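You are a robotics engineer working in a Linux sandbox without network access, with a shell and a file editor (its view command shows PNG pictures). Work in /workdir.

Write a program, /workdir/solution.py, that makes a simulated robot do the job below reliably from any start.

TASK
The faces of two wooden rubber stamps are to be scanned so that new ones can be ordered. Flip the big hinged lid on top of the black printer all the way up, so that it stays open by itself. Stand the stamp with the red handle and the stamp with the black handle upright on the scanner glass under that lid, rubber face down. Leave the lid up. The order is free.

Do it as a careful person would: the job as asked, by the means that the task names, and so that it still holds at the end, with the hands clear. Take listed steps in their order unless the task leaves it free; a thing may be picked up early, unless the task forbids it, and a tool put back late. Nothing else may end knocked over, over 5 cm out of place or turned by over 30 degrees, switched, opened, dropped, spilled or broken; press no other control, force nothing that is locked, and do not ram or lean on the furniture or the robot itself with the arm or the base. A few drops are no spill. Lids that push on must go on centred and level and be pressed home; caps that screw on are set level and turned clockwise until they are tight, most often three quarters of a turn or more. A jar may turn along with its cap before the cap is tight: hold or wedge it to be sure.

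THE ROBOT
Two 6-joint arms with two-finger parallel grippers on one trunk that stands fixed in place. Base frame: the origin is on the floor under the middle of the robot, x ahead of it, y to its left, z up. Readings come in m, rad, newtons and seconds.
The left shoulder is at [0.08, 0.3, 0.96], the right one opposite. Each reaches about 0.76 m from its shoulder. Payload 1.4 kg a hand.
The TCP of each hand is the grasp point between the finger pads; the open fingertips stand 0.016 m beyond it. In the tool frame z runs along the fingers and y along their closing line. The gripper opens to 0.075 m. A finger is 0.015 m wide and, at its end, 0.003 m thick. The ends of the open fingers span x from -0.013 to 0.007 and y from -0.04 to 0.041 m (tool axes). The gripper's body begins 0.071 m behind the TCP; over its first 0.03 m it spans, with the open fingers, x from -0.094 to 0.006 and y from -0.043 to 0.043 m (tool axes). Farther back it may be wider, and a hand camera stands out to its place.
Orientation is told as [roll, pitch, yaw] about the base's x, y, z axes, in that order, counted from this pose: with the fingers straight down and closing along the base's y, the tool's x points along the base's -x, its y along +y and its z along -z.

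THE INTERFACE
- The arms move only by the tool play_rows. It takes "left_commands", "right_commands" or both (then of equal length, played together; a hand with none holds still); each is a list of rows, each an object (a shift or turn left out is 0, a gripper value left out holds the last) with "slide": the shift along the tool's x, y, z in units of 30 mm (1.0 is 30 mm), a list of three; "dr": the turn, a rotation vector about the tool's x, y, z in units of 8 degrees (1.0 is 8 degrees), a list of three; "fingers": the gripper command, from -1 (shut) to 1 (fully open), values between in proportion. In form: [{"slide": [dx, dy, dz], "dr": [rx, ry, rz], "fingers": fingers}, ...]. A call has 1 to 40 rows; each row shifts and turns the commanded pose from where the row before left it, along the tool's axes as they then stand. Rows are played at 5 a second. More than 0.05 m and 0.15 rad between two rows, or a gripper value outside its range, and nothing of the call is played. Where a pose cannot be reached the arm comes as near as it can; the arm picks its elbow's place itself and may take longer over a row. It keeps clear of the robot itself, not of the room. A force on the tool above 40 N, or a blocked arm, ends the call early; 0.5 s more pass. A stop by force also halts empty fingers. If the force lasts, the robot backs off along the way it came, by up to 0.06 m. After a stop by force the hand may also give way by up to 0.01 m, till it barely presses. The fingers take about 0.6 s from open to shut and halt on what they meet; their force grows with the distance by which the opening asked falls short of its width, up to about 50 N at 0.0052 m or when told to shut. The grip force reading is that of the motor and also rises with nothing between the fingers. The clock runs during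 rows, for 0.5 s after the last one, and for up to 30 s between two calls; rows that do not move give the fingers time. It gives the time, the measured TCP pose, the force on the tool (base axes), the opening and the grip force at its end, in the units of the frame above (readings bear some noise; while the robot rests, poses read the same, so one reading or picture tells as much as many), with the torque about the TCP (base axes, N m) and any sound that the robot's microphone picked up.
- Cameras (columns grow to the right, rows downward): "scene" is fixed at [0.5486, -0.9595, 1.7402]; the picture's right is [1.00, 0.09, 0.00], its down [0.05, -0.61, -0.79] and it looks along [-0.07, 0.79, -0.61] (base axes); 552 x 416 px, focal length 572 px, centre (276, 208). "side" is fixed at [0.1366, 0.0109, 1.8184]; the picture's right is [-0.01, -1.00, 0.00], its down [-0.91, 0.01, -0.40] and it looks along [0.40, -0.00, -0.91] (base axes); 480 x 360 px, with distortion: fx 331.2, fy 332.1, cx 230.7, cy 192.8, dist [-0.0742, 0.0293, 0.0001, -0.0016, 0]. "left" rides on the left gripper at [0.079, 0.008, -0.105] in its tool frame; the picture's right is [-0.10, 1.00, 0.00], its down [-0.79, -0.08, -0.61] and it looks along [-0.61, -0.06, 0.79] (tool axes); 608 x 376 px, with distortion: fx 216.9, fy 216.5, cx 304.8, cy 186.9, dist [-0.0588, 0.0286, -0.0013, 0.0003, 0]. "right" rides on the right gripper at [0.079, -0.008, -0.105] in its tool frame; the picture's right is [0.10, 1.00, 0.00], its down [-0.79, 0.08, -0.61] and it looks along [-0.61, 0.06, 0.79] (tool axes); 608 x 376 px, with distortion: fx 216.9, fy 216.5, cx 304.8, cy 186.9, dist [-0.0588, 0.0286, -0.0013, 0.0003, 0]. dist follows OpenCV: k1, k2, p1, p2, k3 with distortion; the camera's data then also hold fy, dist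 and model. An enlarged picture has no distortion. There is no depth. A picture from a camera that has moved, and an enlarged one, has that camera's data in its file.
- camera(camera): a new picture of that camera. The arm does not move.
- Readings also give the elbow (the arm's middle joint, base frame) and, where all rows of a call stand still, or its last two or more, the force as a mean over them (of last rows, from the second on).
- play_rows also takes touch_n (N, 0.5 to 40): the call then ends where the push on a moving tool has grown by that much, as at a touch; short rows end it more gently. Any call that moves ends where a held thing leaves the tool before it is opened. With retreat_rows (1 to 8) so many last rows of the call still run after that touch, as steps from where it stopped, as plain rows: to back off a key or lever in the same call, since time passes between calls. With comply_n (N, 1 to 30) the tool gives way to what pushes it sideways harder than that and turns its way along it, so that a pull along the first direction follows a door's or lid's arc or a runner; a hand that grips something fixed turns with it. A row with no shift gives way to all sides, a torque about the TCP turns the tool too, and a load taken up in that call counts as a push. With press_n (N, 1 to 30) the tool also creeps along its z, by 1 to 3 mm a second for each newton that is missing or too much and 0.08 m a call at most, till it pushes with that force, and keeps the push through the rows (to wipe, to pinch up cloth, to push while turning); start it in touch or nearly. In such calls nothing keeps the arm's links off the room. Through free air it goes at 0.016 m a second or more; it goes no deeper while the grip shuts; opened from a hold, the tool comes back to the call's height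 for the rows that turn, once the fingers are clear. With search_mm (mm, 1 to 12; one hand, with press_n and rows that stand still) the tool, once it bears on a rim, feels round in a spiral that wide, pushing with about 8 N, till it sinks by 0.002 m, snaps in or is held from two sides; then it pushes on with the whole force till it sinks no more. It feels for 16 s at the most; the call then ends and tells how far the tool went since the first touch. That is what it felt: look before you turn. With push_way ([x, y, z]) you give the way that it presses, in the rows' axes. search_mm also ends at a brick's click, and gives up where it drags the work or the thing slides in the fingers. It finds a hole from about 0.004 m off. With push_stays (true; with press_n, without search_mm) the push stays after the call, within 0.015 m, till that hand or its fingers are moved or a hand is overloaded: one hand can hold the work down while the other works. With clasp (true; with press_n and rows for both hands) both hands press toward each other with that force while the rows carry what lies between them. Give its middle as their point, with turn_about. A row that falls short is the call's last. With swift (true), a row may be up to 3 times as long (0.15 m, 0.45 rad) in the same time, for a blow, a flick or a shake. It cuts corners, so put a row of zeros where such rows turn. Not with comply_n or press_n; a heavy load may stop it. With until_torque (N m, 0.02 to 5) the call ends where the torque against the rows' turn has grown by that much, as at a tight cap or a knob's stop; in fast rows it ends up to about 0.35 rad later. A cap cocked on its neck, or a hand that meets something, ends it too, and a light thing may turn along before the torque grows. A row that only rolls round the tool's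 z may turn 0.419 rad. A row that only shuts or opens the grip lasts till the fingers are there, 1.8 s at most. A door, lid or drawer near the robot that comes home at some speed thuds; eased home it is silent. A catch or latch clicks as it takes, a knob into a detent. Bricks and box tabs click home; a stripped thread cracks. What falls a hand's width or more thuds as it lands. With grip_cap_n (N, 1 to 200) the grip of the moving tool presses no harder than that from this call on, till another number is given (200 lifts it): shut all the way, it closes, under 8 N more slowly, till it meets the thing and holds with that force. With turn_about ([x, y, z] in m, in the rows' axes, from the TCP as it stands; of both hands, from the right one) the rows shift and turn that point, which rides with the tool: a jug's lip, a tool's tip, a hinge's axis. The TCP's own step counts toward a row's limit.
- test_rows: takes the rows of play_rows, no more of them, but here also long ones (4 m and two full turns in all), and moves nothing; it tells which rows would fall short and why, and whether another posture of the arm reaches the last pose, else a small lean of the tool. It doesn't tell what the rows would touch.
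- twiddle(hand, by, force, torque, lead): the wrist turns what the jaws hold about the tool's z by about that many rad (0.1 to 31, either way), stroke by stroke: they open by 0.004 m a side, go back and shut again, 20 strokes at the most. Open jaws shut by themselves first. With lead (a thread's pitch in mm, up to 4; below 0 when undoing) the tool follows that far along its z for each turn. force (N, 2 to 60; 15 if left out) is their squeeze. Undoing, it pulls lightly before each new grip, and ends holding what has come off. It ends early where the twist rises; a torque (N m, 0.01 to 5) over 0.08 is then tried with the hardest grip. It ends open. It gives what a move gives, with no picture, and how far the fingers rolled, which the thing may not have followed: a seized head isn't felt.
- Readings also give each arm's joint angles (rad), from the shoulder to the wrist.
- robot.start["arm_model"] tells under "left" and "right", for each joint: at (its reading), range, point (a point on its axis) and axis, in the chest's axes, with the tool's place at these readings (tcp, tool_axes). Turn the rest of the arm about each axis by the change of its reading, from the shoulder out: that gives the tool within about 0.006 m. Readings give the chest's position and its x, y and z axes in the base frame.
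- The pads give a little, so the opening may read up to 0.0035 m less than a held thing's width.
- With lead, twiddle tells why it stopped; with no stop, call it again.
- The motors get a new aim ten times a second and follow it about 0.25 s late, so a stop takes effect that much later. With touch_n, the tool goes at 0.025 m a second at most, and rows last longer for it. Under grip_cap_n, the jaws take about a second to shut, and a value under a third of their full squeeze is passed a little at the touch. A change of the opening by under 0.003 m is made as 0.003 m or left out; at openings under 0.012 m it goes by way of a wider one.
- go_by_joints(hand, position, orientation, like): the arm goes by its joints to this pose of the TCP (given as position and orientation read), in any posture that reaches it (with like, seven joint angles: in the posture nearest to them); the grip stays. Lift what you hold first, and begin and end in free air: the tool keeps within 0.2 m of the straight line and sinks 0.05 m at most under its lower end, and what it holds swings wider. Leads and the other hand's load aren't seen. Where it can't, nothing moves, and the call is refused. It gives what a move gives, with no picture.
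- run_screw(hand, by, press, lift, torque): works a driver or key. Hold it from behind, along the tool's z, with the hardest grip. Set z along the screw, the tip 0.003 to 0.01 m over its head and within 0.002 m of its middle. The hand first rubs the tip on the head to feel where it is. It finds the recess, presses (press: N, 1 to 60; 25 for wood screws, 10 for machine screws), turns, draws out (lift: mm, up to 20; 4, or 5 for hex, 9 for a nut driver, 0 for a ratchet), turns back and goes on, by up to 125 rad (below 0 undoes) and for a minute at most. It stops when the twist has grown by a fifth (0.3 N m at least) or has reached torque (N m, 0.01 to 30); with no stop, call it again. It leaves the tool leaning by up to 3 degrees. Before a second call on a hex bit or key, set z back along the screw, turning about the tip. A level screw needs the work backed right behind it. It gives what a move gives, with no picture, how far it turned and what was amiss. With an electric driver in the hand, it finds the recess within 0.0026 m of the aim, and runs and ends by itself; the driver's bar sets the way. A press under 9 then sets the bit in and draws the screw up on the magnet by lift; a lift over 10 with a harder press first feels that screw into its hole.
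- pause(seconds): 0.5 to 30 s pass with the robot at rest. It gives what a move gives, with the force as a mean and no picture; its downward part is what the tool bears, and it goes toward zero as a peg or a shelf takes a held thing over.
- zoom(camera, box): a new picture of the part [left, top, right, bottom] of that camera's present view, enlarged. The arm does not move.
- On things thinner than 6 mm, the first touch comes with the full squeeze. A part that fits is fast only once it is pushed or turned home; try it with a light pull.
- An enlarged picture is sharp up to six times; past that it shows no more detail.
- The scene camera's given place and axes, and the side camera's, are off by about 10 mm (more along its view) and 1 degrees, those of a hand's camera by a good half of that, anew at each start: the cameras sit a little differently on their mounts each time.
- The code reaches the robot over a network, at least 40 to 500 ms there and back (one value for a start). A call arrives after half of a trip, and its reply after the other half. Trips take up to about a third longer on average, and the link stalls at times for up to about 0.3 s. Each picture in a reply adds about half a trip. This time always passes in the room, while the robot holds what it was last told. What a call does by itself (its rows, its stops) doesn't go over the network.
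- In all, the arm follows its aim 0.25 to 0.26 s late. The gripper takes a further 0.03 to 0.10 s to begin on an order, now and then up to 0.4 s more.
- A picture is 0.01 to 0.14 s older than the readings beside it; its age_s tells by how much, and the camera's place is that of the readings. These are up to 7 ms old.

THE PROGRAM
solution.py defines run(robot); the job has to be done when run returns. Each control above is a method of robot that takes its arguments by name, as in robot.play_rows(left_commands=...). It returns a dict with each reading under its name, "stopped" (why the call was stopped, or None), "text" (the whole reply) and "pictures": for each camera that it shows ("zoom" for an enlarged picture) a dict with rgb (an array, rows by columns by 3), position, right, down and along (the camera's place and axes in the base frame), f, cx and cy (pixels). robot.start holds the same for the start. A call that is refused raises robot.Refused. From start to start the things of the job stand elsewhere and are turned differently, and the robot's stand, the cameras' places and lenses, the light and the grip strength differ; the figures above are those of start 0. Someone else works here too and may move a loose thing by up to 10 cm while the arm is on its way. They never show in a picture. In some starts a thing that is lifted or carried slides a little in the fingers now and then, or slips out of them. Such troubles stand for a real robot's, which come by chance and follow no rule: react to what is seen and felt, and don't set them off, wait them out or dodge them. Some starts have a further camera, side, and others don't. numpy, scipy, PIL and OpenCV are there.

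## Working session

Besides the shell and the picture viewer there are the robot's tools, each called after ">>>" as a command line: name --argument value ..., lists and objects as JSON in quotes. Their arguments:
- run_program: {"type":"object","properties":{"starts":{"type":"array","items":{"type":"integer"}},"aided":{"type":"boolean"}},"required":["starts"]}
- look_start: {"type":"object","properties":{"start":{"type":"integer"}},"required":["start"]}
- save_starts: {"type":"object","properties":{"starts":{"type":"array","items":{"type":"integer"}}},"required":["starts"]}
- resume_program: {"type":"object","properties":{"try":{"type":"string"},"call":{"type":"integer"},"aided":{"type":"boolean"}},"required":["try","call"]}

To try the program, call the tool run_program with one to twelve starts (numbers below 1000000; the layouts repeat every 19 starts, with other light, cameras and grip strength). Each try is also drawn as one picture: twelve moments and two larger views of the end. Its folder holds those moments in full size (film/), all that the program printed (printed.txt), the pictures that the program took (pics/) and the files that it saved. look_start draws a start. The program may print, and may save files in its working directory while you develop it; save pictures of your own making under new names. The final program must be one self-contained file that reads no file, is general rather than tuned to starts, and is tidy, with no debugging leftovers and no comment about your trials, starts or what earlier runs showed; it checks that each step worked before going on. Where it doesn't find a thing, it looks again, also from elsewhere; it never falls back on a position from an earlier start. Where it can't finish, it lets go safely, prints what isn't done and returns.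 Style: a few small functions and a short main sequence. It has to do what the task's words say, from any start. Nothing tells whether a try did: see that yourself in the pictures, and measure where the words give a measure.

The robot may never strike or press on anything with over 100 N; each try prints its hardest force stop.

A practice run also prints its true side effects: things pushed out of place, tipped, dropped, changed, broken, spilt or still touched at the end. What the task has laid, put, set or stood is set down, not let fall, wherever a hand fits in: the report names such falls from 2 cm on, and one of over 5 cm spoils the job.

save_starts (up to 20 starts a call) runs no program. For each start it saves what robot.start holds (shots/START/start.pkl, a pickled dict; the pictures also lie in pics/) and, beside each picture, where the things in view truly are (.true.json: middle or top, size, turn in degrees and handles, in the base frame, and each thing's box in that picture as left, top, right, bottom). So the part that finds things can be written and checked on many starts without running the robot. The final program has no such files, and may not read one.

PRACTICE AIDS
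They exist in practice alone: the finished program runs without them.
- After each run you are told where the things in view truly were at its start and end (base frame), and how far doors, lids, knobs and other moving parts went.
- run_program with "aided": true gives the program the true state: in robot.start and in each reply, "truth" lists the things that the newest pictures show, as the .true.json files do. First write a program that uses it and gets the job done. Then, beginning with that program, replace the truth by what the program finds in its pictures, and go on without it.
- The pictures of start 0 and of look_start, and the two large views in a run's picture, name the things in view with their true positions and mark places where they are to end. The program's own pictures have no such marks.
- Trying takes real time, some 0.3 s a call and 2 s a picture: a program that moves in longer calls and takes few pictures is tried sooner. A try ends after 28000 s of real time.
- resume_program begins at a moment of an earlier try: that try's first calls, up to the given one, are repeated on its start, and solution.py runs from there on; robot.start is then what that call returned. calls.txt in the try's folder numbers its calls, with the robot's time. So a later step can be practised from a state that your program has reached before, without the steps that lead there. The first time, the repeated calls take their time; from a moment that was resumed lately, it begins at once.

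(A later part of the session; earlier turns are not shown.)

View /tmp/m.png

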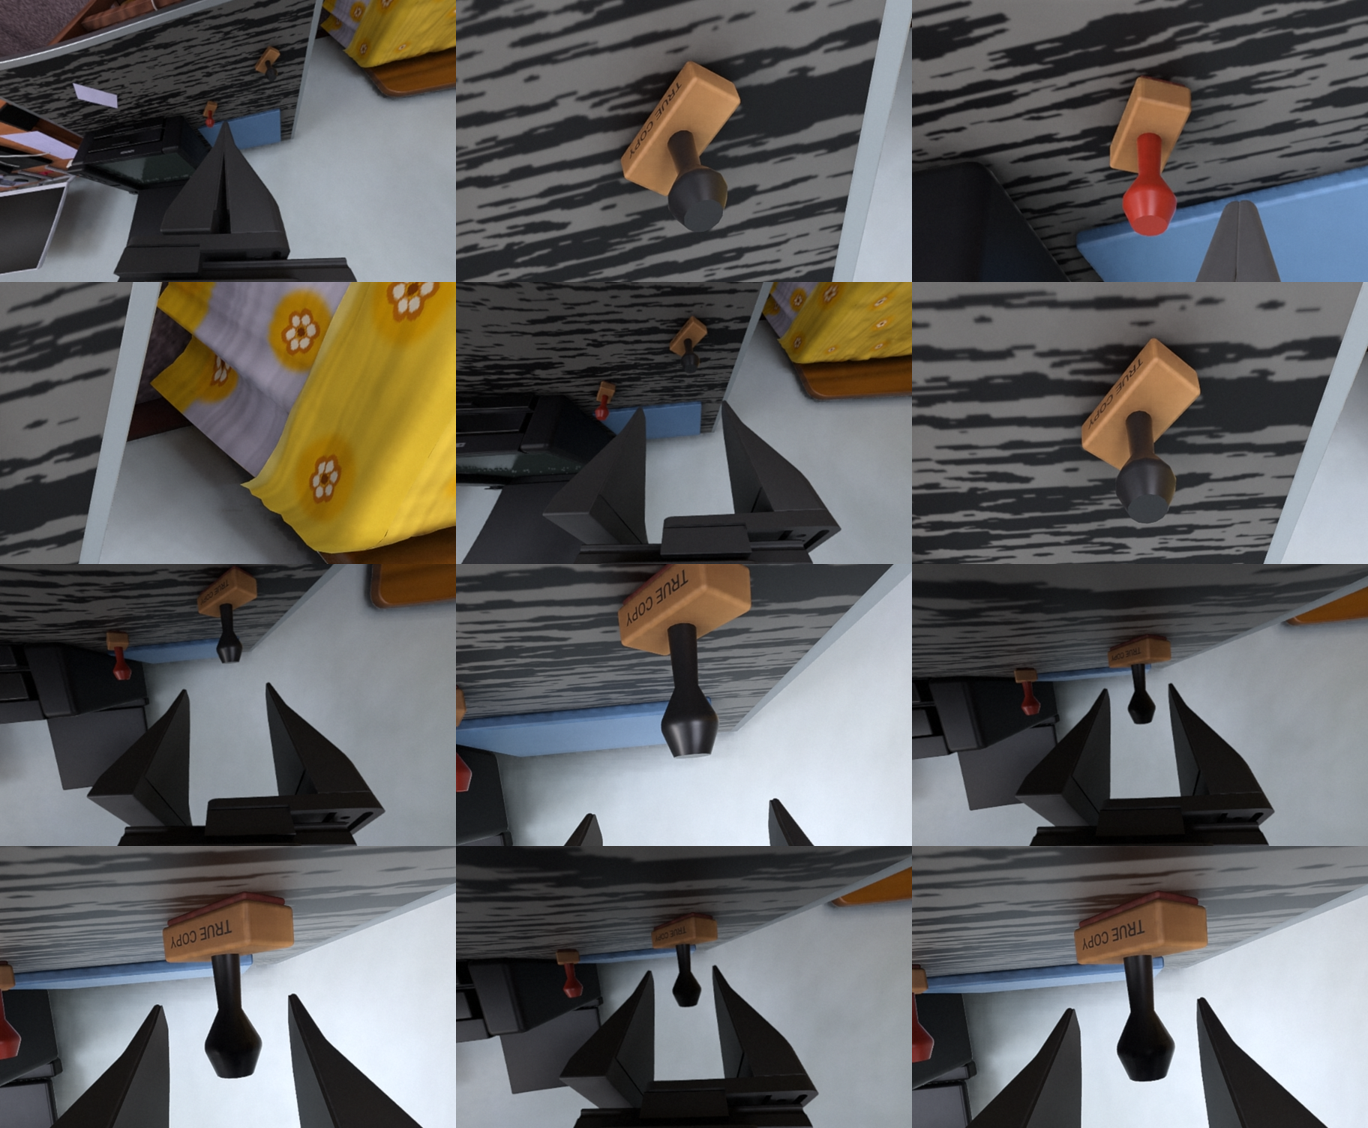

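>>> run_program --starts '[3012,3015,3011]' --aided true

```text
start 3012: the program ran to its end; ended at 390 s after 344 calls; force stops 0; side effects: none; picture: runs/048_start3012/film.png
truly, at the start (base frame, m): scanner lid middle [0.714, -0.07, 0.855], turned to -0.0 degrees (shut 0.0, open 88.0); paid stamp middle [0.598, 0.171, 0.754], turned 145.0 degrees; scanner glass top [0.713, -0.07, 0.842], turned -90.0 degrees; true copy stamp middle [0.486, 0.336, 0.754], turned -40.0 degrees; printer power key middle [0.611, -0.254, 0.864], slid to -0.0 (shut 0.0, open 0.002); printer copy key middle [0.637, -0.254, 0.864], slid to -0.0 (shut 0.0, open 0.002); handwritten note middle [0.595, -0.404, 0.75], its own corners [[0.502, -0.452, 0.75], [0.676, -0.471, 0.75], [0.688, -0.356, 0.75], [0.514, -0.338, 0.75]], 100% lying open; printer test page key middle [0.663, -0.254, 0.864], slid to -0.0 (shut 0.0, open 0.002); paper slip middle [0.474, -0.095, 0.72], its own corners [[0.465, -0.145, 0.72], [0.524, -0.08, 0.72], [0.484, -0.044, 0.72], [0.425, -0.109, 0.72]], 100% lying open; printer output flap middle [0.585, -0.102, 0.787], turned to 0.0 degrees (shut 0.0, open 88.0); printer head cleaning key middle [0.689, -0.254, 0.864], slid to -0.0 (shut 0.0, open 0.002); usb lead middle [0.594, -0.543, 0.768]; power strip switch middle [0.717, -0.431, 0.783], turned to 12.0 degrees (shut -12.0, open 12.0); paper cassette middle [0.659, -0.102, 0.734], slid to 0.0 (shut 0.0, open 0.165); wad of copy paper middle [0.673, -0.102, 0.733], turned -90.0 degrees; calculator zero key middle [0.511, -0.637, 0.781], slid to -0.0 (shut 0.0, open 0.002)
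truly, at the end (base frame, m): scanner lid middle [0.834, -0.069, 0.987], turned to 88.0 degrees (shut 0.0, open 88.0); paid stamp middle [0.598, 0.171, 0.754], turned 145.0 degrees; scanner glass top [0.72, -0.067, 0.842], turned -91.0 degrees; true copy stamp middle [0.486, 0.336, 0.754], turned -43.0 degrees; printer power key middle [0.614, -0.249, 0.864], slid to -0.0 (shut 0.0, open 0.002); printer copy key middle [0.64, -0.249, 0.864], slid to -0.0 (shut 0.0, open 0.002); printer test page key middle [0.666, -0.25, 0.864], slid to -0.0 (shut 0.0, open 0.002); handwritten note middle [0.595, -0.404, 0.75], its own corners [[0.502, -0.452, 0.75], [0.676, -0.471, 0.75], [0.688, -0.356, 0.75], [0.514, -0.338, 0.75]], 100% lying open; printer head cleaning key middle [0.692, -0.251, 0.864], slid to -0.0 (shut 0.0, open 0.002); paper slip middle [0.474, -0.095, 0.72], its own corners [[0.465, -0.145, 0.72], [0.524, -0.08, 0.72], [0.484, -0.044, 0.72], [0.425, -0.109, 0.72]], 100% lying open; printer output flap middle [0.592, -0.096, 0.787], turned to 0.0 degrees (shut 0.0, open 88.0); usb lead middle [0.594, -0.543, 0.768]; calculator zero key middle [0.511, -0.637, 0.781], slid to -0.0 (shut 0.0, open 0.002); calculator point key middle [0.53, -0.64, 0.781], slid to -0.0 (shut 0.0, open 0.002); power strip switch middle [0.717, -0.431, 0.783], turned to 12.0 degrees (shut -12.0, open 12.0); calculator double zero key middle [0.507, -0.657, 0.781], slid to -0.0 (shut 0.0, open 0.002)
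truly, parts that move: scanner lid turns from 0 (shut) to 88 (open) degrees: -0 at the start, -0 to 88 on the way, 88 at the end; printer power key slides from 0 (shut) to 2 (open) mm: -0 at the start, -0 to -0 on the way, -0 at the end; printer copy key slides from 0 (shut) to 2 (open) mm: -0 at the start, -0 to -0 on the way, -0 at the end; printer test page key slides from 0 (shut) to 2 (open) mm: -0 at the start, -0 to -0 on the way, -0 at the end; printer output flap turns from 0 (shut) to 88 (open) degrees: 0 at the start, 0 to 0 on the way, 0 at the end; printer head cleaning key slides from 0 (shut) to 2 (open) mm: -0 at the start, -0 to -0 on the way, -0 at the end; power strip switch turns from -12 (shut) to 12 (open) degrees: 12 at the start, 12 to 12 on the way, 12 at the end; paper cassette slides from 0 (shut) to 165 (open) mm: 0 at the start, 0 to 0 on the way, 0 at the end
Not done: not standing on the glass: the stamp with the red and the black handle

start 3015: the program ran to its end; ended at 233 s after 152 calls; force stops 0; side effects: none; picture: runs/048_start3015/film.png
truly, at the start (base frame, m): scanner lid middle [0.664, -0.12, 0.855], turned to -0.0 degrees (shut 0.0, open 88.0); paid stamp middle [0.402, 0.121, 0.754], turned -138.0 degrees; scanner glass top [0.663, -0.12, 0.842], turned -90.0 degrees; true copy stamp middle [0.499, 0.304, 0.754], turned -42.0 degrees; printer power key middle [0.561, -0.304, 0.864], slid to -0.0 (shut 0.0, open 0.002); printer copy key middle [0.587, -0.304, 0.864], slid to -0.0 (shut 0.0, open 0.002); printer test page key middle [0.613, -0.304, 0.864], slid to -0.0 (shut 0.0, open 0.002); printer output flap middle [0.535, -0.152, 0.787], turned to 0.0 degrees (shut 0.0, open 88.0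); paper slip middle [0.424, -0.145, 0.72], its own corners [[0.415, -0.195, 0.72], [0.474, -0.13, 0.72], [0.434, -0.094, 0.72], [0.375, -0.159, 0.72]], 100% lying open; printer head cleaning key middle [0.639, -0.304, 0.864], slid to -0.0 (shut 0.0, open 0.002); handwritten note middle [0.545, -0.454, 0.75], its own corners [[0.452, -0.502, 0.75], [0.626, -0.521, 0.75], [0.638, -0.406, 0.75], [0.464, -0.388, 0.75]], 100% lying open; paper cassette middle [0.609, -0.152, 0.734], slid to 0.0 (shut 0.0, open 0.165); wad of copy paper middle [0.623, -0.152, 0.733], turned -90.0 degrees; power strip switch middle [0.667, -0.481, 0.783], turned to 12.0 degrees (shut -12.0, open 12.0); usb lead middle [0.544, -0.593, 0.768]; printer middle [0.681, -0.152, 0.794], turned -90.0 degrees
truly, at the end (base frame, m): scanner lid middle [0.784, -0.119, 0.987], turned to 88.0 degrees (shut 0.0, open 88.0); paid stamp middle [0.658, -0.039, 0.876], turned -139.0 degrees; scanner glass top [0.669, -0.118, 0.842], turned -91.0 degrees; true copy stamp middle [0.614, -0.1, 0.876], turned -83.0 degrees; printer power key middle [0.564, -0.3, 0.864], slid to -0.0 (shut 0.0, open 0.002); printer copy key middle [0.59, -0.301, 0.864], slid to -0.0 (shut 0.0, open 0.002); printer test page key middle [0.616, -0.301, 0.864], slid to -0.0 (shut 0.0, open 0.002); printer head cleaning key middle [0.642, -0.301, 0.864], slid to -0.0 (shut 0.0, open 0.002); printer output flap middle [0.541, -0.148, 0.787], turned to 0.0 degrees (shut 0.0, open 88.0); handwritten note middle [0.545, -0.454, 0.75], its own corners [[0.452, -0.502, 0.75], [0.626, -0.521, 0.75], [0.638, -0.406, 0.75], [0.464, -0.388, 0.75]], 100% lying open; paper slip middle [0.424, -0.145, 0.72], its own corners [[0.415, -0.195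, 0.72], [0.474, -0.13, 0.72], [0.434, -0.094, 0.72], [0.375, -0.159, 0.72]], 100% lying open; usb lead middle [0.544, -0.593, 0.768]; power strip switch middle [0.667, -0.481, 0.783], turned to 12.0 degrees (shut -12.0, open 12.0); paper cassette middle [0.615, -0.149, 0.734], slid to 0.0 (shut 0.0, open 0.165); wad of copy paper middle [0.629, -0.149, 0.733], turned -91.0 degrees; printer plug middle [0.711, -0.471, 0.784], turned 12.0 degrees
truly, parts that move: scanner lid turns from 0 (shut) to 88 (open) degrees: -0 at the start, -0 to 88 on the way, 88 at the end; printer power key slides from 0 (shut) to 2 (open) mm: -0 at the start, -0 to -0 on the way, -0 at the end; printer copy key slides from 0 (shut) to 2 (open) mm: -0 at the start, -0 to -0 on the way, -0 at the end; printer test page key slides from 0 (shut) to 2 (open) mm: -0 at the start, -0 to -0 on the way, -0 at the end; printer output flap turns from 0 (shut) to 88 (open) degrees: 0 at the start, 0 to 0 on the way, 0 at the end; printer head cleaning key slides from 0 (shut) to 2 (open) mm: -0 at the start, -0 to -0 on the way, -0 at the end; paper cassette slides from 0 (shut) to 165 (open) mm: 0 at the start, 0 to 0 on the way, 0 at the end; power strip switch turns from -12 (shut) to 12 (open) degrees: 12 at the start, 12 to 12 on the way, 12 at the end

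start 3011: the program ran to its end; ended at 257 s after 168 calls; force stops 0; side effects: none; picture: runs/048_start3011/film.png
truly, at the start (base frame, m): scanner lid middle [0.714, -0.07, 0.855], turned to -0.0 degrees (shut 0.0, open 88.0); paid stamp middle [0.463, 0.246, 0.754], turned -36.0 degrees; scanner glass top [0.713, -0.07, 0.842], turned -90.0 degrees; true copy stamp middle [0.582, 0.153, 0.754], turned -24.0 degrees; printer power key middle [0.611, -0.254, 0.864], slid to -0.0 (shut 0.0, open 0.002); printer copy key middle [0.637, -0.254, 0.864], slid to -0.0 (shut 0.0, open 0.002); handwritten note middle [0.595, -0.404, 0.75], its own corners [[0.502, -0.452, 0.75], [0.676, -0.471, 0.75], [0.688, -0.356, 0.75], [0.514, -0.338, 0.75]], 100% lying open; printer test page key middle [0.663, -0.254, 0.864], slid to -0.0 (shut 0.0, open 0.002); paper slip middle [0.474, -0.095, 0.72], its own corners [[0.465, -0.145, 0.72], [0.524, -0.08, 0.72], [0.484, -0.044, 0.72], [0.425, -0.109, 0.72]], 100% lying open; printer output flap middle [0.585, -0.102, 0.787], turned to 0.0 degrees (shut 0.0, open 88.0); printer head cleaning key middle [0.689, -0.254, 0.864], slid to -0.0 (shut 0.0, open 0.002); usb lead middle [0.594, -0.543, 0.768]; paper cassette middle [0.659, -0.102, 0.734], slid to 0.0 (shut 0.0, open 0.165); calculator zero key middle [0.511, -0.637, 0.781], slid to -0.0 (shut 0.0, open 0.002); wad of copy paper middle [0.673, -0.102, 0.733], turned -90.0 degrees; calculator point key middle [0.53, -0.64, 0.781], slid to -0.0 (shut 0.0, open 0.002)
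truly, at the end (base frame, m): scanner lid middle [0.834, -0.069, 0.987], turned to 88.0 degrees (shut 0.0, open 88.0); paid stamp middle [0.653, -0.054, 0.876], turned -60.0 degrees; scanner glass top [0.719, -0.067, 0.842], turned -91.0 degrees; true copy stamp middle [0.696, 0.005, 0.876], turned -34.0 degrees; printer power key middle [0.613, -0.249, 0.864], slid to -0.0 (shut 0.0, open 0.002); printer copy key middle [0.639, -0.249, 0.864], slid to -0.0 (shut 0.0, open 0.002); printer test page key middle [0.665, -0.25, 0.864], slid to -0.0 (shut 0.0, open 0.002); handwritten note middle [0.595, -0.404, 0.75], its own corners [[0.502, -0.452, 0.75], [0.676, -0.471, 0.75], [0.688, -0.356, 0.75], [0.514, -0.338, 0.75]], 100% lying open; printer head cleaning key middle [0.691, -0.25, 0.864], slid to -0.0 (shut 0.0, open 0.002); paper slip middle [0.474, -0.095, 0.72], its own corners [[0.465, -0.145, 0.72], [0.524, -0.08, 0.72], [0.484, -0.044, 0.72], [0.425, -0.109, 0.72]], 100% lying open; printer output flap middle [0.591, -0.096, 0.787], turned to 0.0 degrees (shut 0.0, open 88.0); usb lead middle [0.594, -0.543, 0.768]; calculator zero key middle [0.511, -0.637, 0.781], slid to -0.0 (shut 0.0, open 0.002); calculator point key middle [0.53, -0.64, 0.781], slid to -0.0 (shut 0.0, open 0.002); power strip switch middle [0.717, -0.431, 0.783], turned to 12.0 degrees (shut -12.0, open 12.0); calculator double zero key middle [0.507, -0.657, 0.781], slid to -0.0 (shut 0.0, open 0.002)
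truly, parts that move: scanner lid turns from 0 (shut) to 88 (open) degrees: -0 at the start, -0 to 88 on the way, 88 at the end; printer power key slides from 0 (shut) to 2 (open) mm: -0 at the start, -0 to -0 on the way, -0 at the end; printer copy key slides from 0 (shut) to 2 (open) mm: -0 at the start, -0 to -0 on the way, -0 at the end; printer test page key slides from 0 (shut) to 2 (open) mm: -0 at the start, -0 to -0 on the way, -0 at the end; printer output flap turns from 0 (shut) to 88 (open) degrees: 0 at the start, 0 to 0 on the way, 0 at the end; printer head cleaning key slides from 0 (shut) to 2 (open) mm: -0 at the start, -0 to -0 on the way, -0 at the end; paper cassette slides from 0 (shut) to 165 (open) mm: 0 at the start, 0 to 0 on the way, 0 at the end; calculator zero key slides from 0 (shut) to 2 (open) mm: -0 at the start, -0 to -0 on the way, -0 at the end
```

```bash
cd /workdir; cp dev/main.py solution.py; awk '/== survey_desk/{f=1} f' runs/048_start3012/log.txt | cut -c1-190 | head -70
```

```text
== survey_desk {'black': array([0.4588, 0.3254, 0.7315]), 'red': array([0.5633, 0.1645, 0.7315])}
== plan_spot (array([ 0.6414, -0.0462,  0.842 ]), 60)
== plan_grasp ('black', np.float64(-0.0), 0)
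== plan_spot (array([ 0.6414, -0.0462,  0.842 ]), 60)
== plan_grasp ('red', np.float64(-0.0), 0)
stand_by:194 t117 [0.4409 0.322  0.8844] e [ 2.  -2.   2.7] [ 0. -1. -0.] F [ 0. -1.  3.] w 0.0599 el113  lid 88.0 piv [0.845, -0.102] | paid [0.598, 0.171, 0.754] y145 t0 | true [0.486, 0.3
== measure_stamp ([0.93], ('black', array([0.4632, 0.3299, 0.7441]), array([0.02, 0.02, 1.  ])))
== plan_grasp ('black', np.float64(-0.0), 0)
approach:671 t119 [0.4463 0.3286 0.8772] e [ 2.3 -0.6  0.2] [0. 0. 0.] F [2. 1. 2.] w 0.0599 el150  lid 88.0 piv [0.845, -0.102] | paid [0.598, 0.171, 0.754] y145 t0 | true [0.486, 0.336, 0.
approach:671 t120 [0.4471 0.3291 0.8181] e [ 3.1 -0.   1.1] [ 0. -0.  0.] F [-1.  1.  3.] w 0.0599 el153  lid 88.0 piv [0.845, -0.102] | paid [0.598, 0.171, 0.754] y145 t0 | true [0.486, 0.3
== approach True
== follow ([0.83], 'black', 'shift', array([  2. ,   1.8, -17.6]), 'knob-pads in tool', array([33. ,  1.1, 40. ]))
close_in:686 t122 [0.4445 0.3297 0.7983] e [ 2.4 -0.5  0.7] [ 0. -0.  0.] F [-2. -1.  5.] w 0.0459 el154  lid 88.0 piv [0.845, -0.102] | paid [0.598, 0.171, 0.754] y145 t0 | true [0.486, 0.3
close_in:687 t123 [0.4608 0.3313 0.7674] e [-1.2 -0.4  0. ] [0. 0. 0.] F [-1. -0.  3.] w 0.0459 el149  lid 88.0 piv [0.845, -0.102] | paid [0.598, 0.171, 0.754] y145 t0 | true [0.486, 0.336,
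== follow ([1.0], 'black', 'shift', array([ 0.9,  0.4, -0.8]), 'knob-pads in tool', array([-4.1,  0.4,  4.6]))
close_in:686 t125 [0.4512 0.3304 0.7952] e [ 3.2 -0.5 -2.5] [ 0. -0.  0.] F [ 3.  0. -7.] w 0.0459 el152  lid 88.0 piv [0.845, -0.102] | paid [0.598, 0.171, 0.754] y145 t0 | true [0.486, 0.3
close_in:687 t126 [0.4671 0.3321 0.767 ] e [-0.9 -0.3 -0.7] [0. 0. 0.] F [-1. -0.  3.] w 0.0459 el147  lid 88.0 piv [0.845, -0.102] | paid [0.598, 0.171, 0.754] y145 t0 | true [0.486, 0.336,
== follow ([1.0], 'black', 'shift', array([0.2, 0.4, 0.3]), 'knob-pads in tool', array([-1.6,  0.4, -1.2]))
== close_in True
carry:704 t128 [0.4685 0.3322 0.7678] e [ 0.5 -0.2  0.1] [0. 0. 0.] F [-0.  1.  2.] w 0.03 el147  lid 88.0 piv [0.845, -0.102] | paid [0.598, 0.171, 0.754] y145 t0 | true [0.486, 0.336, 0.75
carry:705 t130 [0.4686 0.3323 0.7678] e [ 0.6 -0.1  0.1] [0. 0. 0.] F [-1. -0.  2.] w 0.0 el147  lid 88.0 piv [0.845, -0.102] | paid [0.598, 0.171, 0.754] y145 t0 | true [0.488, 0.338, 0.755
== carry False
withdraw:723 t131 [0.4687 0.3323 0.7678] e [ 0.7 -0.1  0.1] [0. 0. 0.] F [-1. -0.  1.] w 0.0462 el147  lid 88.0 piv [0.845, -0.102] | paid [0.598, 0.171, 0.754] y145 t0 | true [0.486, 0.336,
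withdraw:724 t133 [0.4366 0.3298 0.8096] e [ 2.7  0.2 -3.2] [ 0. -0.  0.] F [ 2.  1. -2.] w 0.0462 el155  lid 88.0 piv [0.845, -0.102] | paid [0.598, 0.171, 0.754] y145 t0 | true [0.486, 0.3
withdraw:725 t135 [0.4383 0.3301 0.9958] e [ 1.6  0.2 -4.2] [-0.  1.  0.] F [-1.  0. -4.] w 0.0462 el133  lid 88.0 piv [0.845, -0.102] | paid [0.598, 0.171, 0.754] y145 t0 | true [0.486, 0.3
stand_by:194 t138 [0.5236 0.0281 1.0225] e [2.7 2.6 0.5] [ 0. -0.  1.] F [-11.   5.  -5.] w 0.0 el58  lid 88.0 piv [0.845, -0.102] | paid [0.598, 0.171, 0.754] y145 t0 | true [0.486, 0.336, 
== measure_stamp ([0.57, 0.57], None)
stand_by:194 t141 [0.5666 0.0516 0.9807] e [ 0.6  0.3 -1.3] [0. 0. 1.] F [-12.   3.  -4.] w 0.0 el58  lid 88.0 piv [0.845, -0.102] | paid [0.598, 0.171, 0.754] y145 t0 | true [0.486, 0.336, 
== measure_stamp ([0.56, 0.54], None)
stand_by:194 t144 [0.4545 0.0165 1.0198] e [ 1.2 -1.  -2.2] [-0. -0. -0.] F [ 1. -1.  1.] w 0.0 el56  lid 88.0 piv [0.845, -0.102] | paid [0.598, 0.171, 0.754] y145 t0 | true [0.486, 0.336, 
== survey_glass {}
stand_by:194 t147 [0.3642 0.2602 0.9892] e [ 4.2  0.2 -0.8] [ 0. -0.  0.] F [ 4. -1.  2.] w 0.0 el105  lid 88.0 piv [0.845, -0.102] | paid [0.598, 0.171, 0.754] y145 t0 | true [0.486, 0.336,
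== measure_stamp ([0.83], ('black', array([0.4584, 0.3275, 0.7476]), array([0.03, 0.02, 1.  ])))
== measure_stamp ([0.99], ('red', array([0.5642, 0.1672, 0.748 ]), array([0.01, 0.02, 1.  ])))
== measure_stamp ([], None)
== survey_desk {'black': array([0.4584, 0.3275, 0.7315]), 'red': array([0.5642, 0.1672, 0.7315])}
== plan_spot (array([ 0.6414, -0.0462,  0.842 ]), 60)
== plan_grasp ('red', np.float64(-0.0), 0)
== plan_spot (array([ 0.6414, -0.0462,  0.842 ]), 60)
== plan_grasp ('black', np.float64(-0.0), 0)
stand_by:194 t150 [0.4395 0.3259 0.8841] e [ 1.  -0.3  2.5] [ 0. -0. -0.] F [-2. -1.  0.] w 0.0594 el113  lid 88.0 piv [0.845, -0.102] | paid [0.598, 0.171, 0.754] y145 t0 | true [0.486, 0.3
== measure_stamp ([0.91], ('black', array([0.463 , 0.3298, 0.7446]), array([0.01, 0.02, 1.  ])))
== plan_grasp ('black', np.float64(-0.0), 0)
approach:671 t152 [0.4474 0.3279 0.8792] e [ 3.6 -1.1  1.5] [ 0. -0. -0.] F [ 1. -1.  3.] w 0.0594 el150  lid 88.0 piv [0.845, -0.102] | paid [0.598, 0.171, 0.754] y145 t0 | true [0.486, 0.3
approach:671 t154 [0.4463 0.328  0.8189] e [ 2.6 -0.9  1.4] [ 0. -0. -0.] F [ 1. -0.  4.] w 0.0594 el153  lid 88.0 piv [0.845, -0.102] | paid [0.598, 0.171, 0.754] y145 t0 | true [0.486, 0.3
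== approach True
== follow ([0.82], 'black', 'shift', array([  1.9,   2.3, -18.2]), 'knob-pads in tool', array([33.5,  2.5, 41. ]))
close_in:686 t155 [0.4451 0.3298 0.7982] e [ 2.9 -1.7  1.1] [0. 0. 0.] F [ 1. -1.  4.] w 0.0475 el153  lid 88.0 piv [0.845, -0.102] | paid [0.598, 0.171, 0.754] y145 t0 | true [0.486, 0.336,
close_in:687 t156 [0.4615 0.3323 0.7671] e [-0.7 -0.7 -0.1] [0. 1. 0.] F [-2. -2.  3.] w 0.0475 el148  lid 88.0 piv [0.845, -0.102] | paid [0.598, 0.171, 0.754] y145 t0 | true [0.486, 0.336,
== follow ([1.0], 'black', 'shift', array([ 1.1,  0.4, -0.5]), 'knob-pads in tool', array([-4.1, -0.2,  3.5]))
close_in:686 t158 [0.4506 0.3323 0.7961] e [ 3.2  0.7 -1.8] [ 0. -0.  0.] F [ 1. -1. -4.] w 0.0475 el152  lid 88.0 piv [0.845, -0.102] | paid [0.598, 0.171, 0.754] y145 t0 | true [0.486, 0.3
close_in:687 t159 [0.4664 0.3325 0.7675] e [-1.  -0.6 -0.2] [0. 1. 0.] F [-2.  1.  4.] w 0.0475 el147  lid 88.0 piv [0.845, -0.102] | paid [0.598, 0.171, 0.754] y145 t0 | true [0.486, 0.336,
== follow ([1.0], 'black', 'shift', array([ 0.3, -0.7,  0.2]), 'knob-pads in tool', array([-1.6, -0.8, -0.4]))
== close_in True
carry:704 t161 [0.4677 0.3331 0.7679] e [ 0.3 -0.   0.2] [ 0. -0.  0.] F [-0. -0.  3.] w 0.0316 el147  lid 88.0 piv [0.845, -0.102] | paid [0.598, 0.171, 0.754] y145 t0 | true [0.486, 0.336,
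carry:705 t164 [0.4678 0.3329 0.7679] e [ 0.4 -0.2  0.2] [ 0. -0.  0.] F [-0.  1.  1.] w 0.0 el147  lid 88.0 piv [0.845, -0.102] | paid [0.598, 0.171, 0.754] y145 t0 | true [0.488, 0.338, 0.
== carry False
withdraw:723 t165 [0.4678 0.3327 0.7679] e [ 0.4 -0.4  0.2] [ 0. -0.  0.] F [ 0. -0.  1.] w 0.0459 el147  lid 88.0 piv [0.845, -0.102] | paid [0.598, 0.171, 0.754] y145 t0 | true [0.486, 0.3
withdraw:724 t167 [0.4354 0.3306 0.8103] e [ 2.5  0.4 -2.6] [ 0. -0.  0.] F [ 2.  0. -4.] w 0.0459 el156  lid 88.0 piv [0.845, -0.102] | paid [0.598, 0.171, 0.754] y145 t0 | true [0.486, 0.3
withdraw:725 t169 [0.436  0.3303 0.9938] e [ 0.6 -0.2 -6. ] [0. 0. 0.] F [ 0. -0. -3.] w 0.0459 el134  lid 88.0 piv [0.845, -0.102] | paid [0.598, 0.171, 0.754] y145 t0 | true [0.486, 0.336,
stand_by:194 t172 [0.5239 0.0293 1.0233] e [2.9 3.9 1.4] [ 0. -0.  1.] F [-9.  6. -4.] w 0.0 el58  lid 88.0 piv [0.845, -0.102] | paid [0.598, 0.171, 0.754] y145 t0 | true [0.486, 0.336, 0.7
== measure_stamp ([0.55, 0.53], None)
stand_by:194 t175 [0.5652 0.0537 0.9809] e [-0.9  2.2 -1.1] [0. 0. 1.] F [-8.  2. -3.] w 0.0 el59  lid 88.0 piv [0.845, -0.102] | paid [0.598, 0.171, 0.754] y145 t0 | true [0.486, 0.336, 0.7
== measure_stamp ([0.57, 0.57], None)
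stand_by:194 t178 [0.4547 0.0177 1.0247] e [1.3 0.3 2.8] [-0. -1. -0.] F [-9.  7. -6.] w 0.0 el55  lid 88.0 piv [0.845, -0.102] | paid [0.598, 0.171, 0.754] y145 t0 | true [0.486, 0.336, 0.7
== survey_glass {}
stand_by:194 t181 [0.3648 0.2608 0.9882] e [ 4.7  0.9 -1.8] [ 0. -0.  1.] F [ 4. -1.  1.] w 0.0 el105  lid 88.0 piv [0.845, -0.102] | paid [0.598, 0.171, 0.754] y145 t0 | true [0.486, 0.336,
== measure_stamp ([0.82], ('black', array([0.4589, 0.3274, 0.7474]), array([0.03, 0.02, 1.  ])))
== measure_stamp ([0.99], ('red', array([0.5647, 0.1671, 0.7479]), array([0.01, 0.02, 1.  ])))
== measure_stamp ([0.09, 0.08], None)
```

```bash
cd /workdir; grep "^==" runs/048_start3011/log.txt | cut -c1-170 | tail -50; ls runs/047_start3015/pics | grep png | tr '\n' ' '
```

```text
== prise_lid True
== raise_lid True
== lid_stands True
== lid_stands True
== measure_stamp ([0.98], ('red', array([0.4694, 0.251 , 0.7464]), array([-0.04, -0.06,  1.  ])))
== measure_stamp ([], None)
== measure_stamp ([], None)
== measure_stamp ([0.74, 0.74], ('black', array([0.5686, 0.1509, 0.7495]), array([-0.01, -0.07,  1.  ])))
== measure_stamp ([], None)
== measure_stamp ([], None)
== survey_desk {'red': array([0.4694, 0.251 , 0.7315]), 'black': array([0.5686, 0.1509, 0.7315])}
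== plan_spot (array([ 0.6489, -0.0654,  0.842 ]), 64)
== plan_grasp ('red', np.float64(-0.0), 0)
== plan_spot (array([ 0.6489, -0.0654,  0.842 ]), 64)
== plan_grasp ('black', np.float64(-0.0013), 12)
== measure_stamp ([0.94], ('red', array([0.4681, 0.2535, 0.7403]), array([-0.04, -0.07,  1.  ])))
== measure_stamp ([0.72, 0.71], ('black', array([0.566 , 0.1566, 0.7446]), array([-0.01, -0.11,  0.99])))
== plan_grasp ('red', np.float64(-0.0), 0)
== approach True
== follow ([0.99], 'red', 'shift', array([-3.6, -2.2,  0.4]), 'knob-pads in tool', array([21. , -3.3, 27.6]))
== follow ([0.99], 'red', 'shift', array([-1.3, -4.1, -1.7]), 'knob-pads in tool', array([-1.1, -6.8,  2.3]))
== follow ([0.99], 'red', 'shift', array([ 0.2, -0.7,  0.8]), 'knob-pads in tool', array([-3.1, -0.9, -1.6]))
== close_in True
== follow ([0.93, 0.62], 'red', 'shift', array([-0.1,  0.9,  0.8]), 'knob-pads in tool', array([-3.4,  0.2, -3.9]))
== carry True
== measure_stamp ([0.95, 0.38], ('red', array([ 0.654 , -0.0615,  0.8741]), array([-0.1 , -0.05,  0.99])))
== measure_stamp ([0.29], None)
== measure_stamp ([0.49, 0.4], None)
== survey_glass {'red': array([ 0.654 , -0.0615,  0.8535])}
== measure_stamp ([], None)
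== measure_stamp ([], None)
== measure_stamp ([0.76, 0.74], ('black', array([0.5679, 0.1528, 0.7512]), array([-0.01, -0.07,  1.  ])))
== measure_stamp ([], None)
== measure_stamp ([], None)
== survey_desk {'black': array([0.5679, 0.1528, 0.7315])}
== plan_spot (array([ 0.6898, -0.0072,  0.842 ]), 66)
== plan_grasp ('black', np.float64(-0.0001), 0)
== measure_stamp ([0.75, 0.75], ('black', array([0.5849, 0.1531, 0.7469]), array([-0.07, -0.03,  1.  ])))
== plan_grasp ('black', np.float64(-0.0), 0)
== approach True
== follow ([0.76], 'black', 'shift', array([ 3.2,  2. , -5. ]), 'knob-pads in tool', array([27.3,  0.4, 37.1]))
== follow ([0.96], 'black', 'shift', array([-4.5, -3.8, -1.2]), 'knob-pads in tool', array([-3.9, -5.2, -1. ]))
== follow ([0.97], 'black', 'shift', array([-0.8, -2.5,  0.1]), 'knob-pads in tool', array([-2.3, -4.1, -0.9]))
== follow ([0.95], 'black', 'shift', array([0.3, 0.2, 0.8]), 'knob-pads in tool', array([-1.5,  0.8, -0.3]))
== close_in True
== follow ([0.95, 0.69], 'black', 'shift', array([ 0.2, -0.5,  0.6]), 'knob-pads in tool', array([ 0.9, -0.4, -1.9]))
== carry True
== measure_stamp ([0.98, 0.39], ('red', array([ 0.6505, -0.0546,  0.8667]), array([-0.09, -0.06,  0.99])))
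== measure_stamp ([0.78, 0.78], ('black', array([ 0.6996, -0.0023,  0.8724]), array([-0.09, -0.06,  0.99])))
== survey_glass {'red': array([ 0.6505, -0.0546,  0.8535]), 'black': array([ 0.6996, -0.0023,  0.8535])}
000_left.png 000_right.png 000_scene.png 000_side.png 002_left.png 005_left.png 007_left.png 008_zoom.png 087_left.png 091_left.png 093_left.png 094_zoom.png 095_zoom.png 096_zoom.png 099_left.png 100_zoom.png 103_left.png 104_zoom.png 108_left.png 109_zoom.png 112_left.png 113_zoom.png 122_left.png 123_zoom.png 133_left.png 134_zoom.png 137_left.png 138_zoom.png 139_zoom.png 141_left.png 142_zoom.png 146_left.png 147_zoom.png 150_left.png 151_zoom.png 155_left.png 156_zoom.png 166_left.png 167_zoom.png 169_left.png 170_zoom.png 173_left.png 174_zoom.png 176_left.png 177_zoom.png 178_zoom.png 180_left.png 181_zoom.png 185_left.png 186_zoom.png 189_left.png 190_zoom.png 193_left.png 194_zoom.png 202_left.png 203_zoom.png 213_left.png 214_zoom.png 215_zoom.png 
```

```bash
cd /workdir; head -12 runs/048_start3012/log.txt | cut -c1-150; grep -h "== calibrate" runs/04[0-8]*/log.txt runs/03*/log.txt | sort | uniq -c | sort -k1nr | head -50; grep "^carry:705" runs/048_start3012/log.txt | cut -c1-260
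```

```text
calibrate_:364 t3 [0.4208 0.3288 1.0003] e [ 0.8 -1.2  0.4] [ 0.  1. -0.] F [2. 1. 4.] w 0.0751 el141  lid -0.0 piv [0.839, -0.102] | paid [0.598, 0.1
calibrate_:364 t4 [0.4181 0.3304 0.9982] e [-1.8  0.4 -1.7] [-0.  0. -0.] F [-2.  3. -2.] w 0.0751 el139  lid -0.0 piv [0.839, -0.102] | paid [0.598, 
calibrate_:364 t6 [0.4202 0.3293 0.9999] e [ 0.2 -0.8 -0.2] [-0. -0.  0.] F [ 0. -2.  1.] w 0.0751 el141  lid -0.0 piv [0.839, -0.102] | paid [0.598, 
== calibrate_camera [0. 0. 0.]
stand_by:194 t8 [0.4193 0.222  1.0494] e [-0.7  2.  -0.7] [ 0. -0.  1.] F [-4. -0. -2.] w 0.0751 el105  lid -0.0 piv [0.839, -0.102] | paid [0.598, 0.
stand_by:194 t10 [0.5686 0.0543 0.9665] e [0.2 0.9 2.6] [-0. -0. -0.] F [-7.  4. -4.] w 0.0751 el56  lid -0.0 piv [0.839, -0.102] | paid [0.598, 0.171
== printer_frame (array([ 0.5721, -0.061 ,  0.864 ]), np.float64(-1.2))
run:756 t13 [0.363  0.2996 0.9995] e [ 3.  -0.3 -0.4] [ 0. -0.  0.] F [ 6. -1.  1.] w 0.0751 el103  lid -0.0 piv [0.839, -0.102] | paid [0.598, 0.171,
open_lid:602 t16 [ 0.4193 -0.2004  0.9697] e [-0.7 -0.4 -0.4] [0. 1. 0.] F [ 5.  2. -0.] w 0.0599 el127  lid -0.0 piv [0.839, -0.102] | paid [0.598, 0
touch_top:515 t18 [ 0.0333 -0.0796  0.0473] e [-1.6 -3.   2.3] [ 1.  0. -0.] F [-8. -6.  0.] w 0.0599 el87  lid -0.0 piv [0.839, -0.102] | paid [0.598
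touch_top:516 t21 [ 0.0431 -0.0768  0.0045] e [ 5.2  0.1 39. ] [ 0. -5. -2.] F [-4. -2.  9.] w 0.0594 el90  lid -0.0 piv [0.839, -0.102] | paid [0.598
touch_top:518 t23 [ 0.0331 -0.0804  0.0241] e [ -1.4  -2.7 -10.1] [-1.  1. -0.] F [ 4.  3. -3.] w 0.0599 el88  lid -0.0 piv [0.839, -0.102] | paid [0.
      2 == calibrate_camera [ 0.9 -3.6  3.5]
      2 == calibrate_camera [ 3.1 -3.8  6.1]
      2 == calibrate_camera [-3.9 -1.4 11.9]
      1 == calibrate_camera [ -2.2 -11.4  -4.9]
      1 == calibrate_camera [ -8.3  -1.9 -15.3]
      1 == calibrate_camera [ 0.6  2.8 12. ]
      1 == calibrate_camera [ 0.8  2.6 11.9]
      1 == calibrate_camera [ 0.8 -1.9  9.7]
      1 == calibrate_camera [ 1.  -2.7 -4. ]
      1 == calibrate_camera [ 1.1 -3.1 -4.3]
      1 == calibrate_camera [ 1.7 -2.1 11.1]
      1 == calibrate_camera [ 1.9 -2.3 10.4]
      1 == calibrate_camera [ 2.2  3.  -1.3]
      1 == calibrate_camera [ 2.6  7.9 -5.3]
      1 == calibrate_camera [ 2.7 -3.6  6.2]
      1 == calibrate_camera [ 2.8 -3.8  6.2]
      1 == calibrate_camera [-0.7 -0.7 14.8]
      1 == calibrate_camera [-0.8 -0.6 14.7]
      1 == calibrate_camera [-2.3 -0.1 13.8]
      1 == calibrate_camera [-4.7 -2.  11.6]
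      1 == calibrate_camera [-5.1  1.6 13.8]
      1 == calibrate_camera [-6.5 -2.4  9.1]
      1 == calibrate_camera [0. 0. 0.]
      1 == calibrate_camera [1.4 2.4 5.5]
      1 == calibrate_camera [1.4 2.4 5.6]
      1 == calibrate_camera [12.5 -1.9  1.6]
carry:705 t130 [0.4686 0.3323 0.7678] e [ 0.6 -0.1  0.1] [0. 0. 0.] F [-1. -0.  2.] w 0.0 el147  lid 88.0 piv [0.845, -0.102] | paid [0.598, 0.171, 0.754] y145 t0 | true [0.488, 0.338, 0.755] y-39 t5
carry:705 t164 [0.4678 0.3329 0.7679] e [ 0.4 -0.2  0.2] [ 0. -0.  0.] F [-0.  1.  1.] w 0.0 el147  lid 88.0 piv [0.845, -0.102] | paid [0.598, 0.171, 0.754] y145 t0 | true [0.488, 0.338, 0.755] y-39 t5
carry:705 t198 [0.4677 0.3327 0.7674] e [-0.6  1.5 -0.9] [0. 0. 0.] F [-0. -1.  1.] w 0.0 el147  lid 88.0 piv [0.845, -0.102] | paid [0.598, 0.171, 0.754] y145 t0 | true [0.488, 0.338, 0.755] y-39 t5
carry:705 t233 [0.4682 0.3325 0.7693] e [ 0.1  0.2 -0.2] [-0.  0.  0.] F [ 0. -0.  2.] w 0.0 el147  lid 88.0 piv [0.845, -0.102] | paid [0.598, 0.171, 0.754] y145 t0 | true [0.488, 0.338, 0.755] y-39 t6
carry:705 t268 [0.468  0.3323 0.7672] e [ 0.3  0.1 -1.6] [0. 0. 0.] F [-2. -0.  0.] w 0.0 el147  lid 88.0 piv [0.845, -0.102] | paid [0.598, 0.171, 0.754] y145 t0 | true [0.488, 0.337, 0.755] y-39 t5
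carry:705 t303 [0.4693 0.3319 0.7686] e [ 1.4  0.8 -0.4] [ 0. -0.  0.] F [0. 0. 2.] w 0.0 el147  lid 88.0 piv [0.845, -0.102] | paid [0.598, 0.171, 0.754] y145 t0 | true [0.488, 0.339, 0.755] y-39 t7
carry:705 t337 [0.4679 0.3321 0.7687] e [ 0.4  0.5 -0.1] [0. 0. 0.] F [-1. -2.  2.] w 0.0 el147  lid 88.0 piv [0.845, -0.102] | paid [0.598, 0.171, 0.754] y145 t0 | true [0.488, 0.338, 0.755] y-43 t4
carry:705 t372 [0.4681 0.3328 0.7687] e [ 0.2  0.8 -0.5] [0. 0. 0.] F [-0.  0.  1.] w 0.0 el147  lid 88.0 piv [0.845, -0.102] | paid [0.598, 0.171, 0.754] y145 t0 | true [0.489, 0.338, 0.755] y-43 t5
```

```bash
cd /workdir; ls runs/048_start3012/pics | grep png | head -30 | tr '\n' ' '; python - <<'E'
from PIL import Image
fs=['002_left','004_left','007_left','117_left']
ims=[Image.open(f'runs/047_start3012/pics/{f}.png').convert('RGB') for f in fs]
W=Image.new('RGB',(608*2,376*2))
for i,m in enumerate(ims): W.paste(m,(608*(i%2),376*(i//2)))
W.save('/tmp/m.png')
E
```

```text
000_left.png 000_right.png 000_scene.png 000_side.png 002_left.png 004_left.png 007_left.png 009_left.png 011_left.png 012_zoom.png 093_left.png 096_left.png 099_left.png 100_zoom.png 101_zoom.png 102_zoom.png 104_left.png 105_zoom.png 109_left.png 110_zoom.png 113_left.png 114_zoom.png 117_left.png 118_zoom.png 127_left.png 128_zoom.png 130_left.png 131_zoom.png 134_left.png 136_left.png 
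```

View /tmp/m.png

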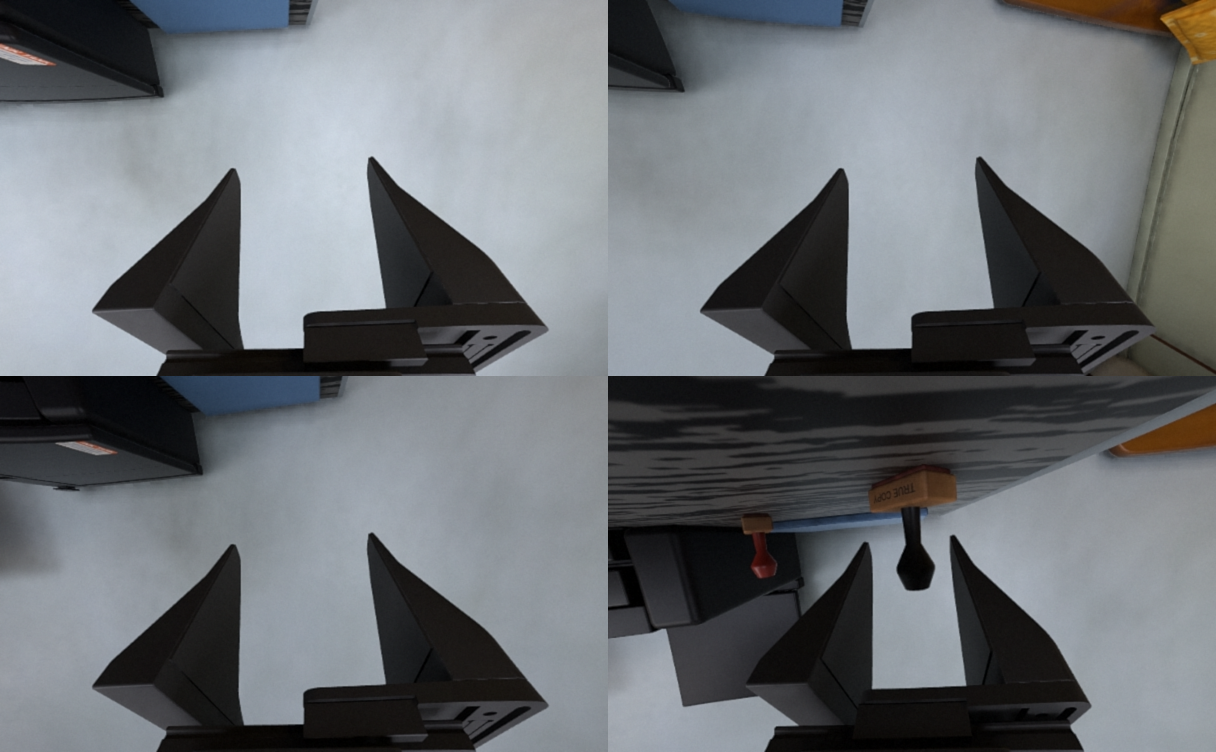

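```bash
cd /workdir; cat dev/off.py | head -40; cat runs/047_start3012/pics/002_left.json; head -5 runs/047_start3012/calls.txt
```

```text
import json, glob, pickle, sys, os
exec(open('dev/main.py').read())
np.set_printoptions(precision=4, suppress=True, linewidth=220)
def load(f):
    j=json.load(open(f.replace('.png','.json')))
    j=j.get('camera',j) if isinstance(j.get('camera'),dict) else j
    p={k:(np.array(v) if isinstance(v,list) else v) for k,v in j.items()}
    p['rgb']=cv2.imread(f)[...,::-1].copy(); return p
def overlay(p,shift=np.zeros(3)):
    v=View(p,shift); im=(255*(p['rgb']/255)**0.7).astype(np.uint8)
    for m,c in ((v.wood,(0,255,0)),(v.red,(255,0,255))):
        cv2.drawContours(im,[o[:,None] for o in outlines(m,30)],-1,c,1)
    return im
def sheet(ims,cols,w=400,out='/tmp/m.png'):
    ims=[cv2.resize(np.ascontiguousarray(i[::-1,::-1]),(w,w*376//608),interpolation=cv2.INTER_AREA) for i in ims]
    while len(ims)%cols: ims.append(ims[0]*0)
    cv2.imwrite(out,np.vstack([np.hstack(ims[i:i+cols]) for i in range(0,len(ims),cols)])[...,::-1])
{"position": [0.2916, 0.3135, 0.9713], "right": [-0.1253, 0.9884, 0.0854], "down": [-0.2033, -0.1099, 0.9729], "along": [0.9711, 0.1046, 0.2147], "f": 216.9, "cx": 304.8, "cy": 186.9, "fy": 216.5, "dist": [-0.0588, 0.0286, -0.0013, 0.0003, 0], "model": "radial", "age_s": 0.035}1 2.6 s play_rows
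2 2.6 s camera
3 4.0 s play_rows
4 4.0 s camera
5 5.5 s play_rows
```

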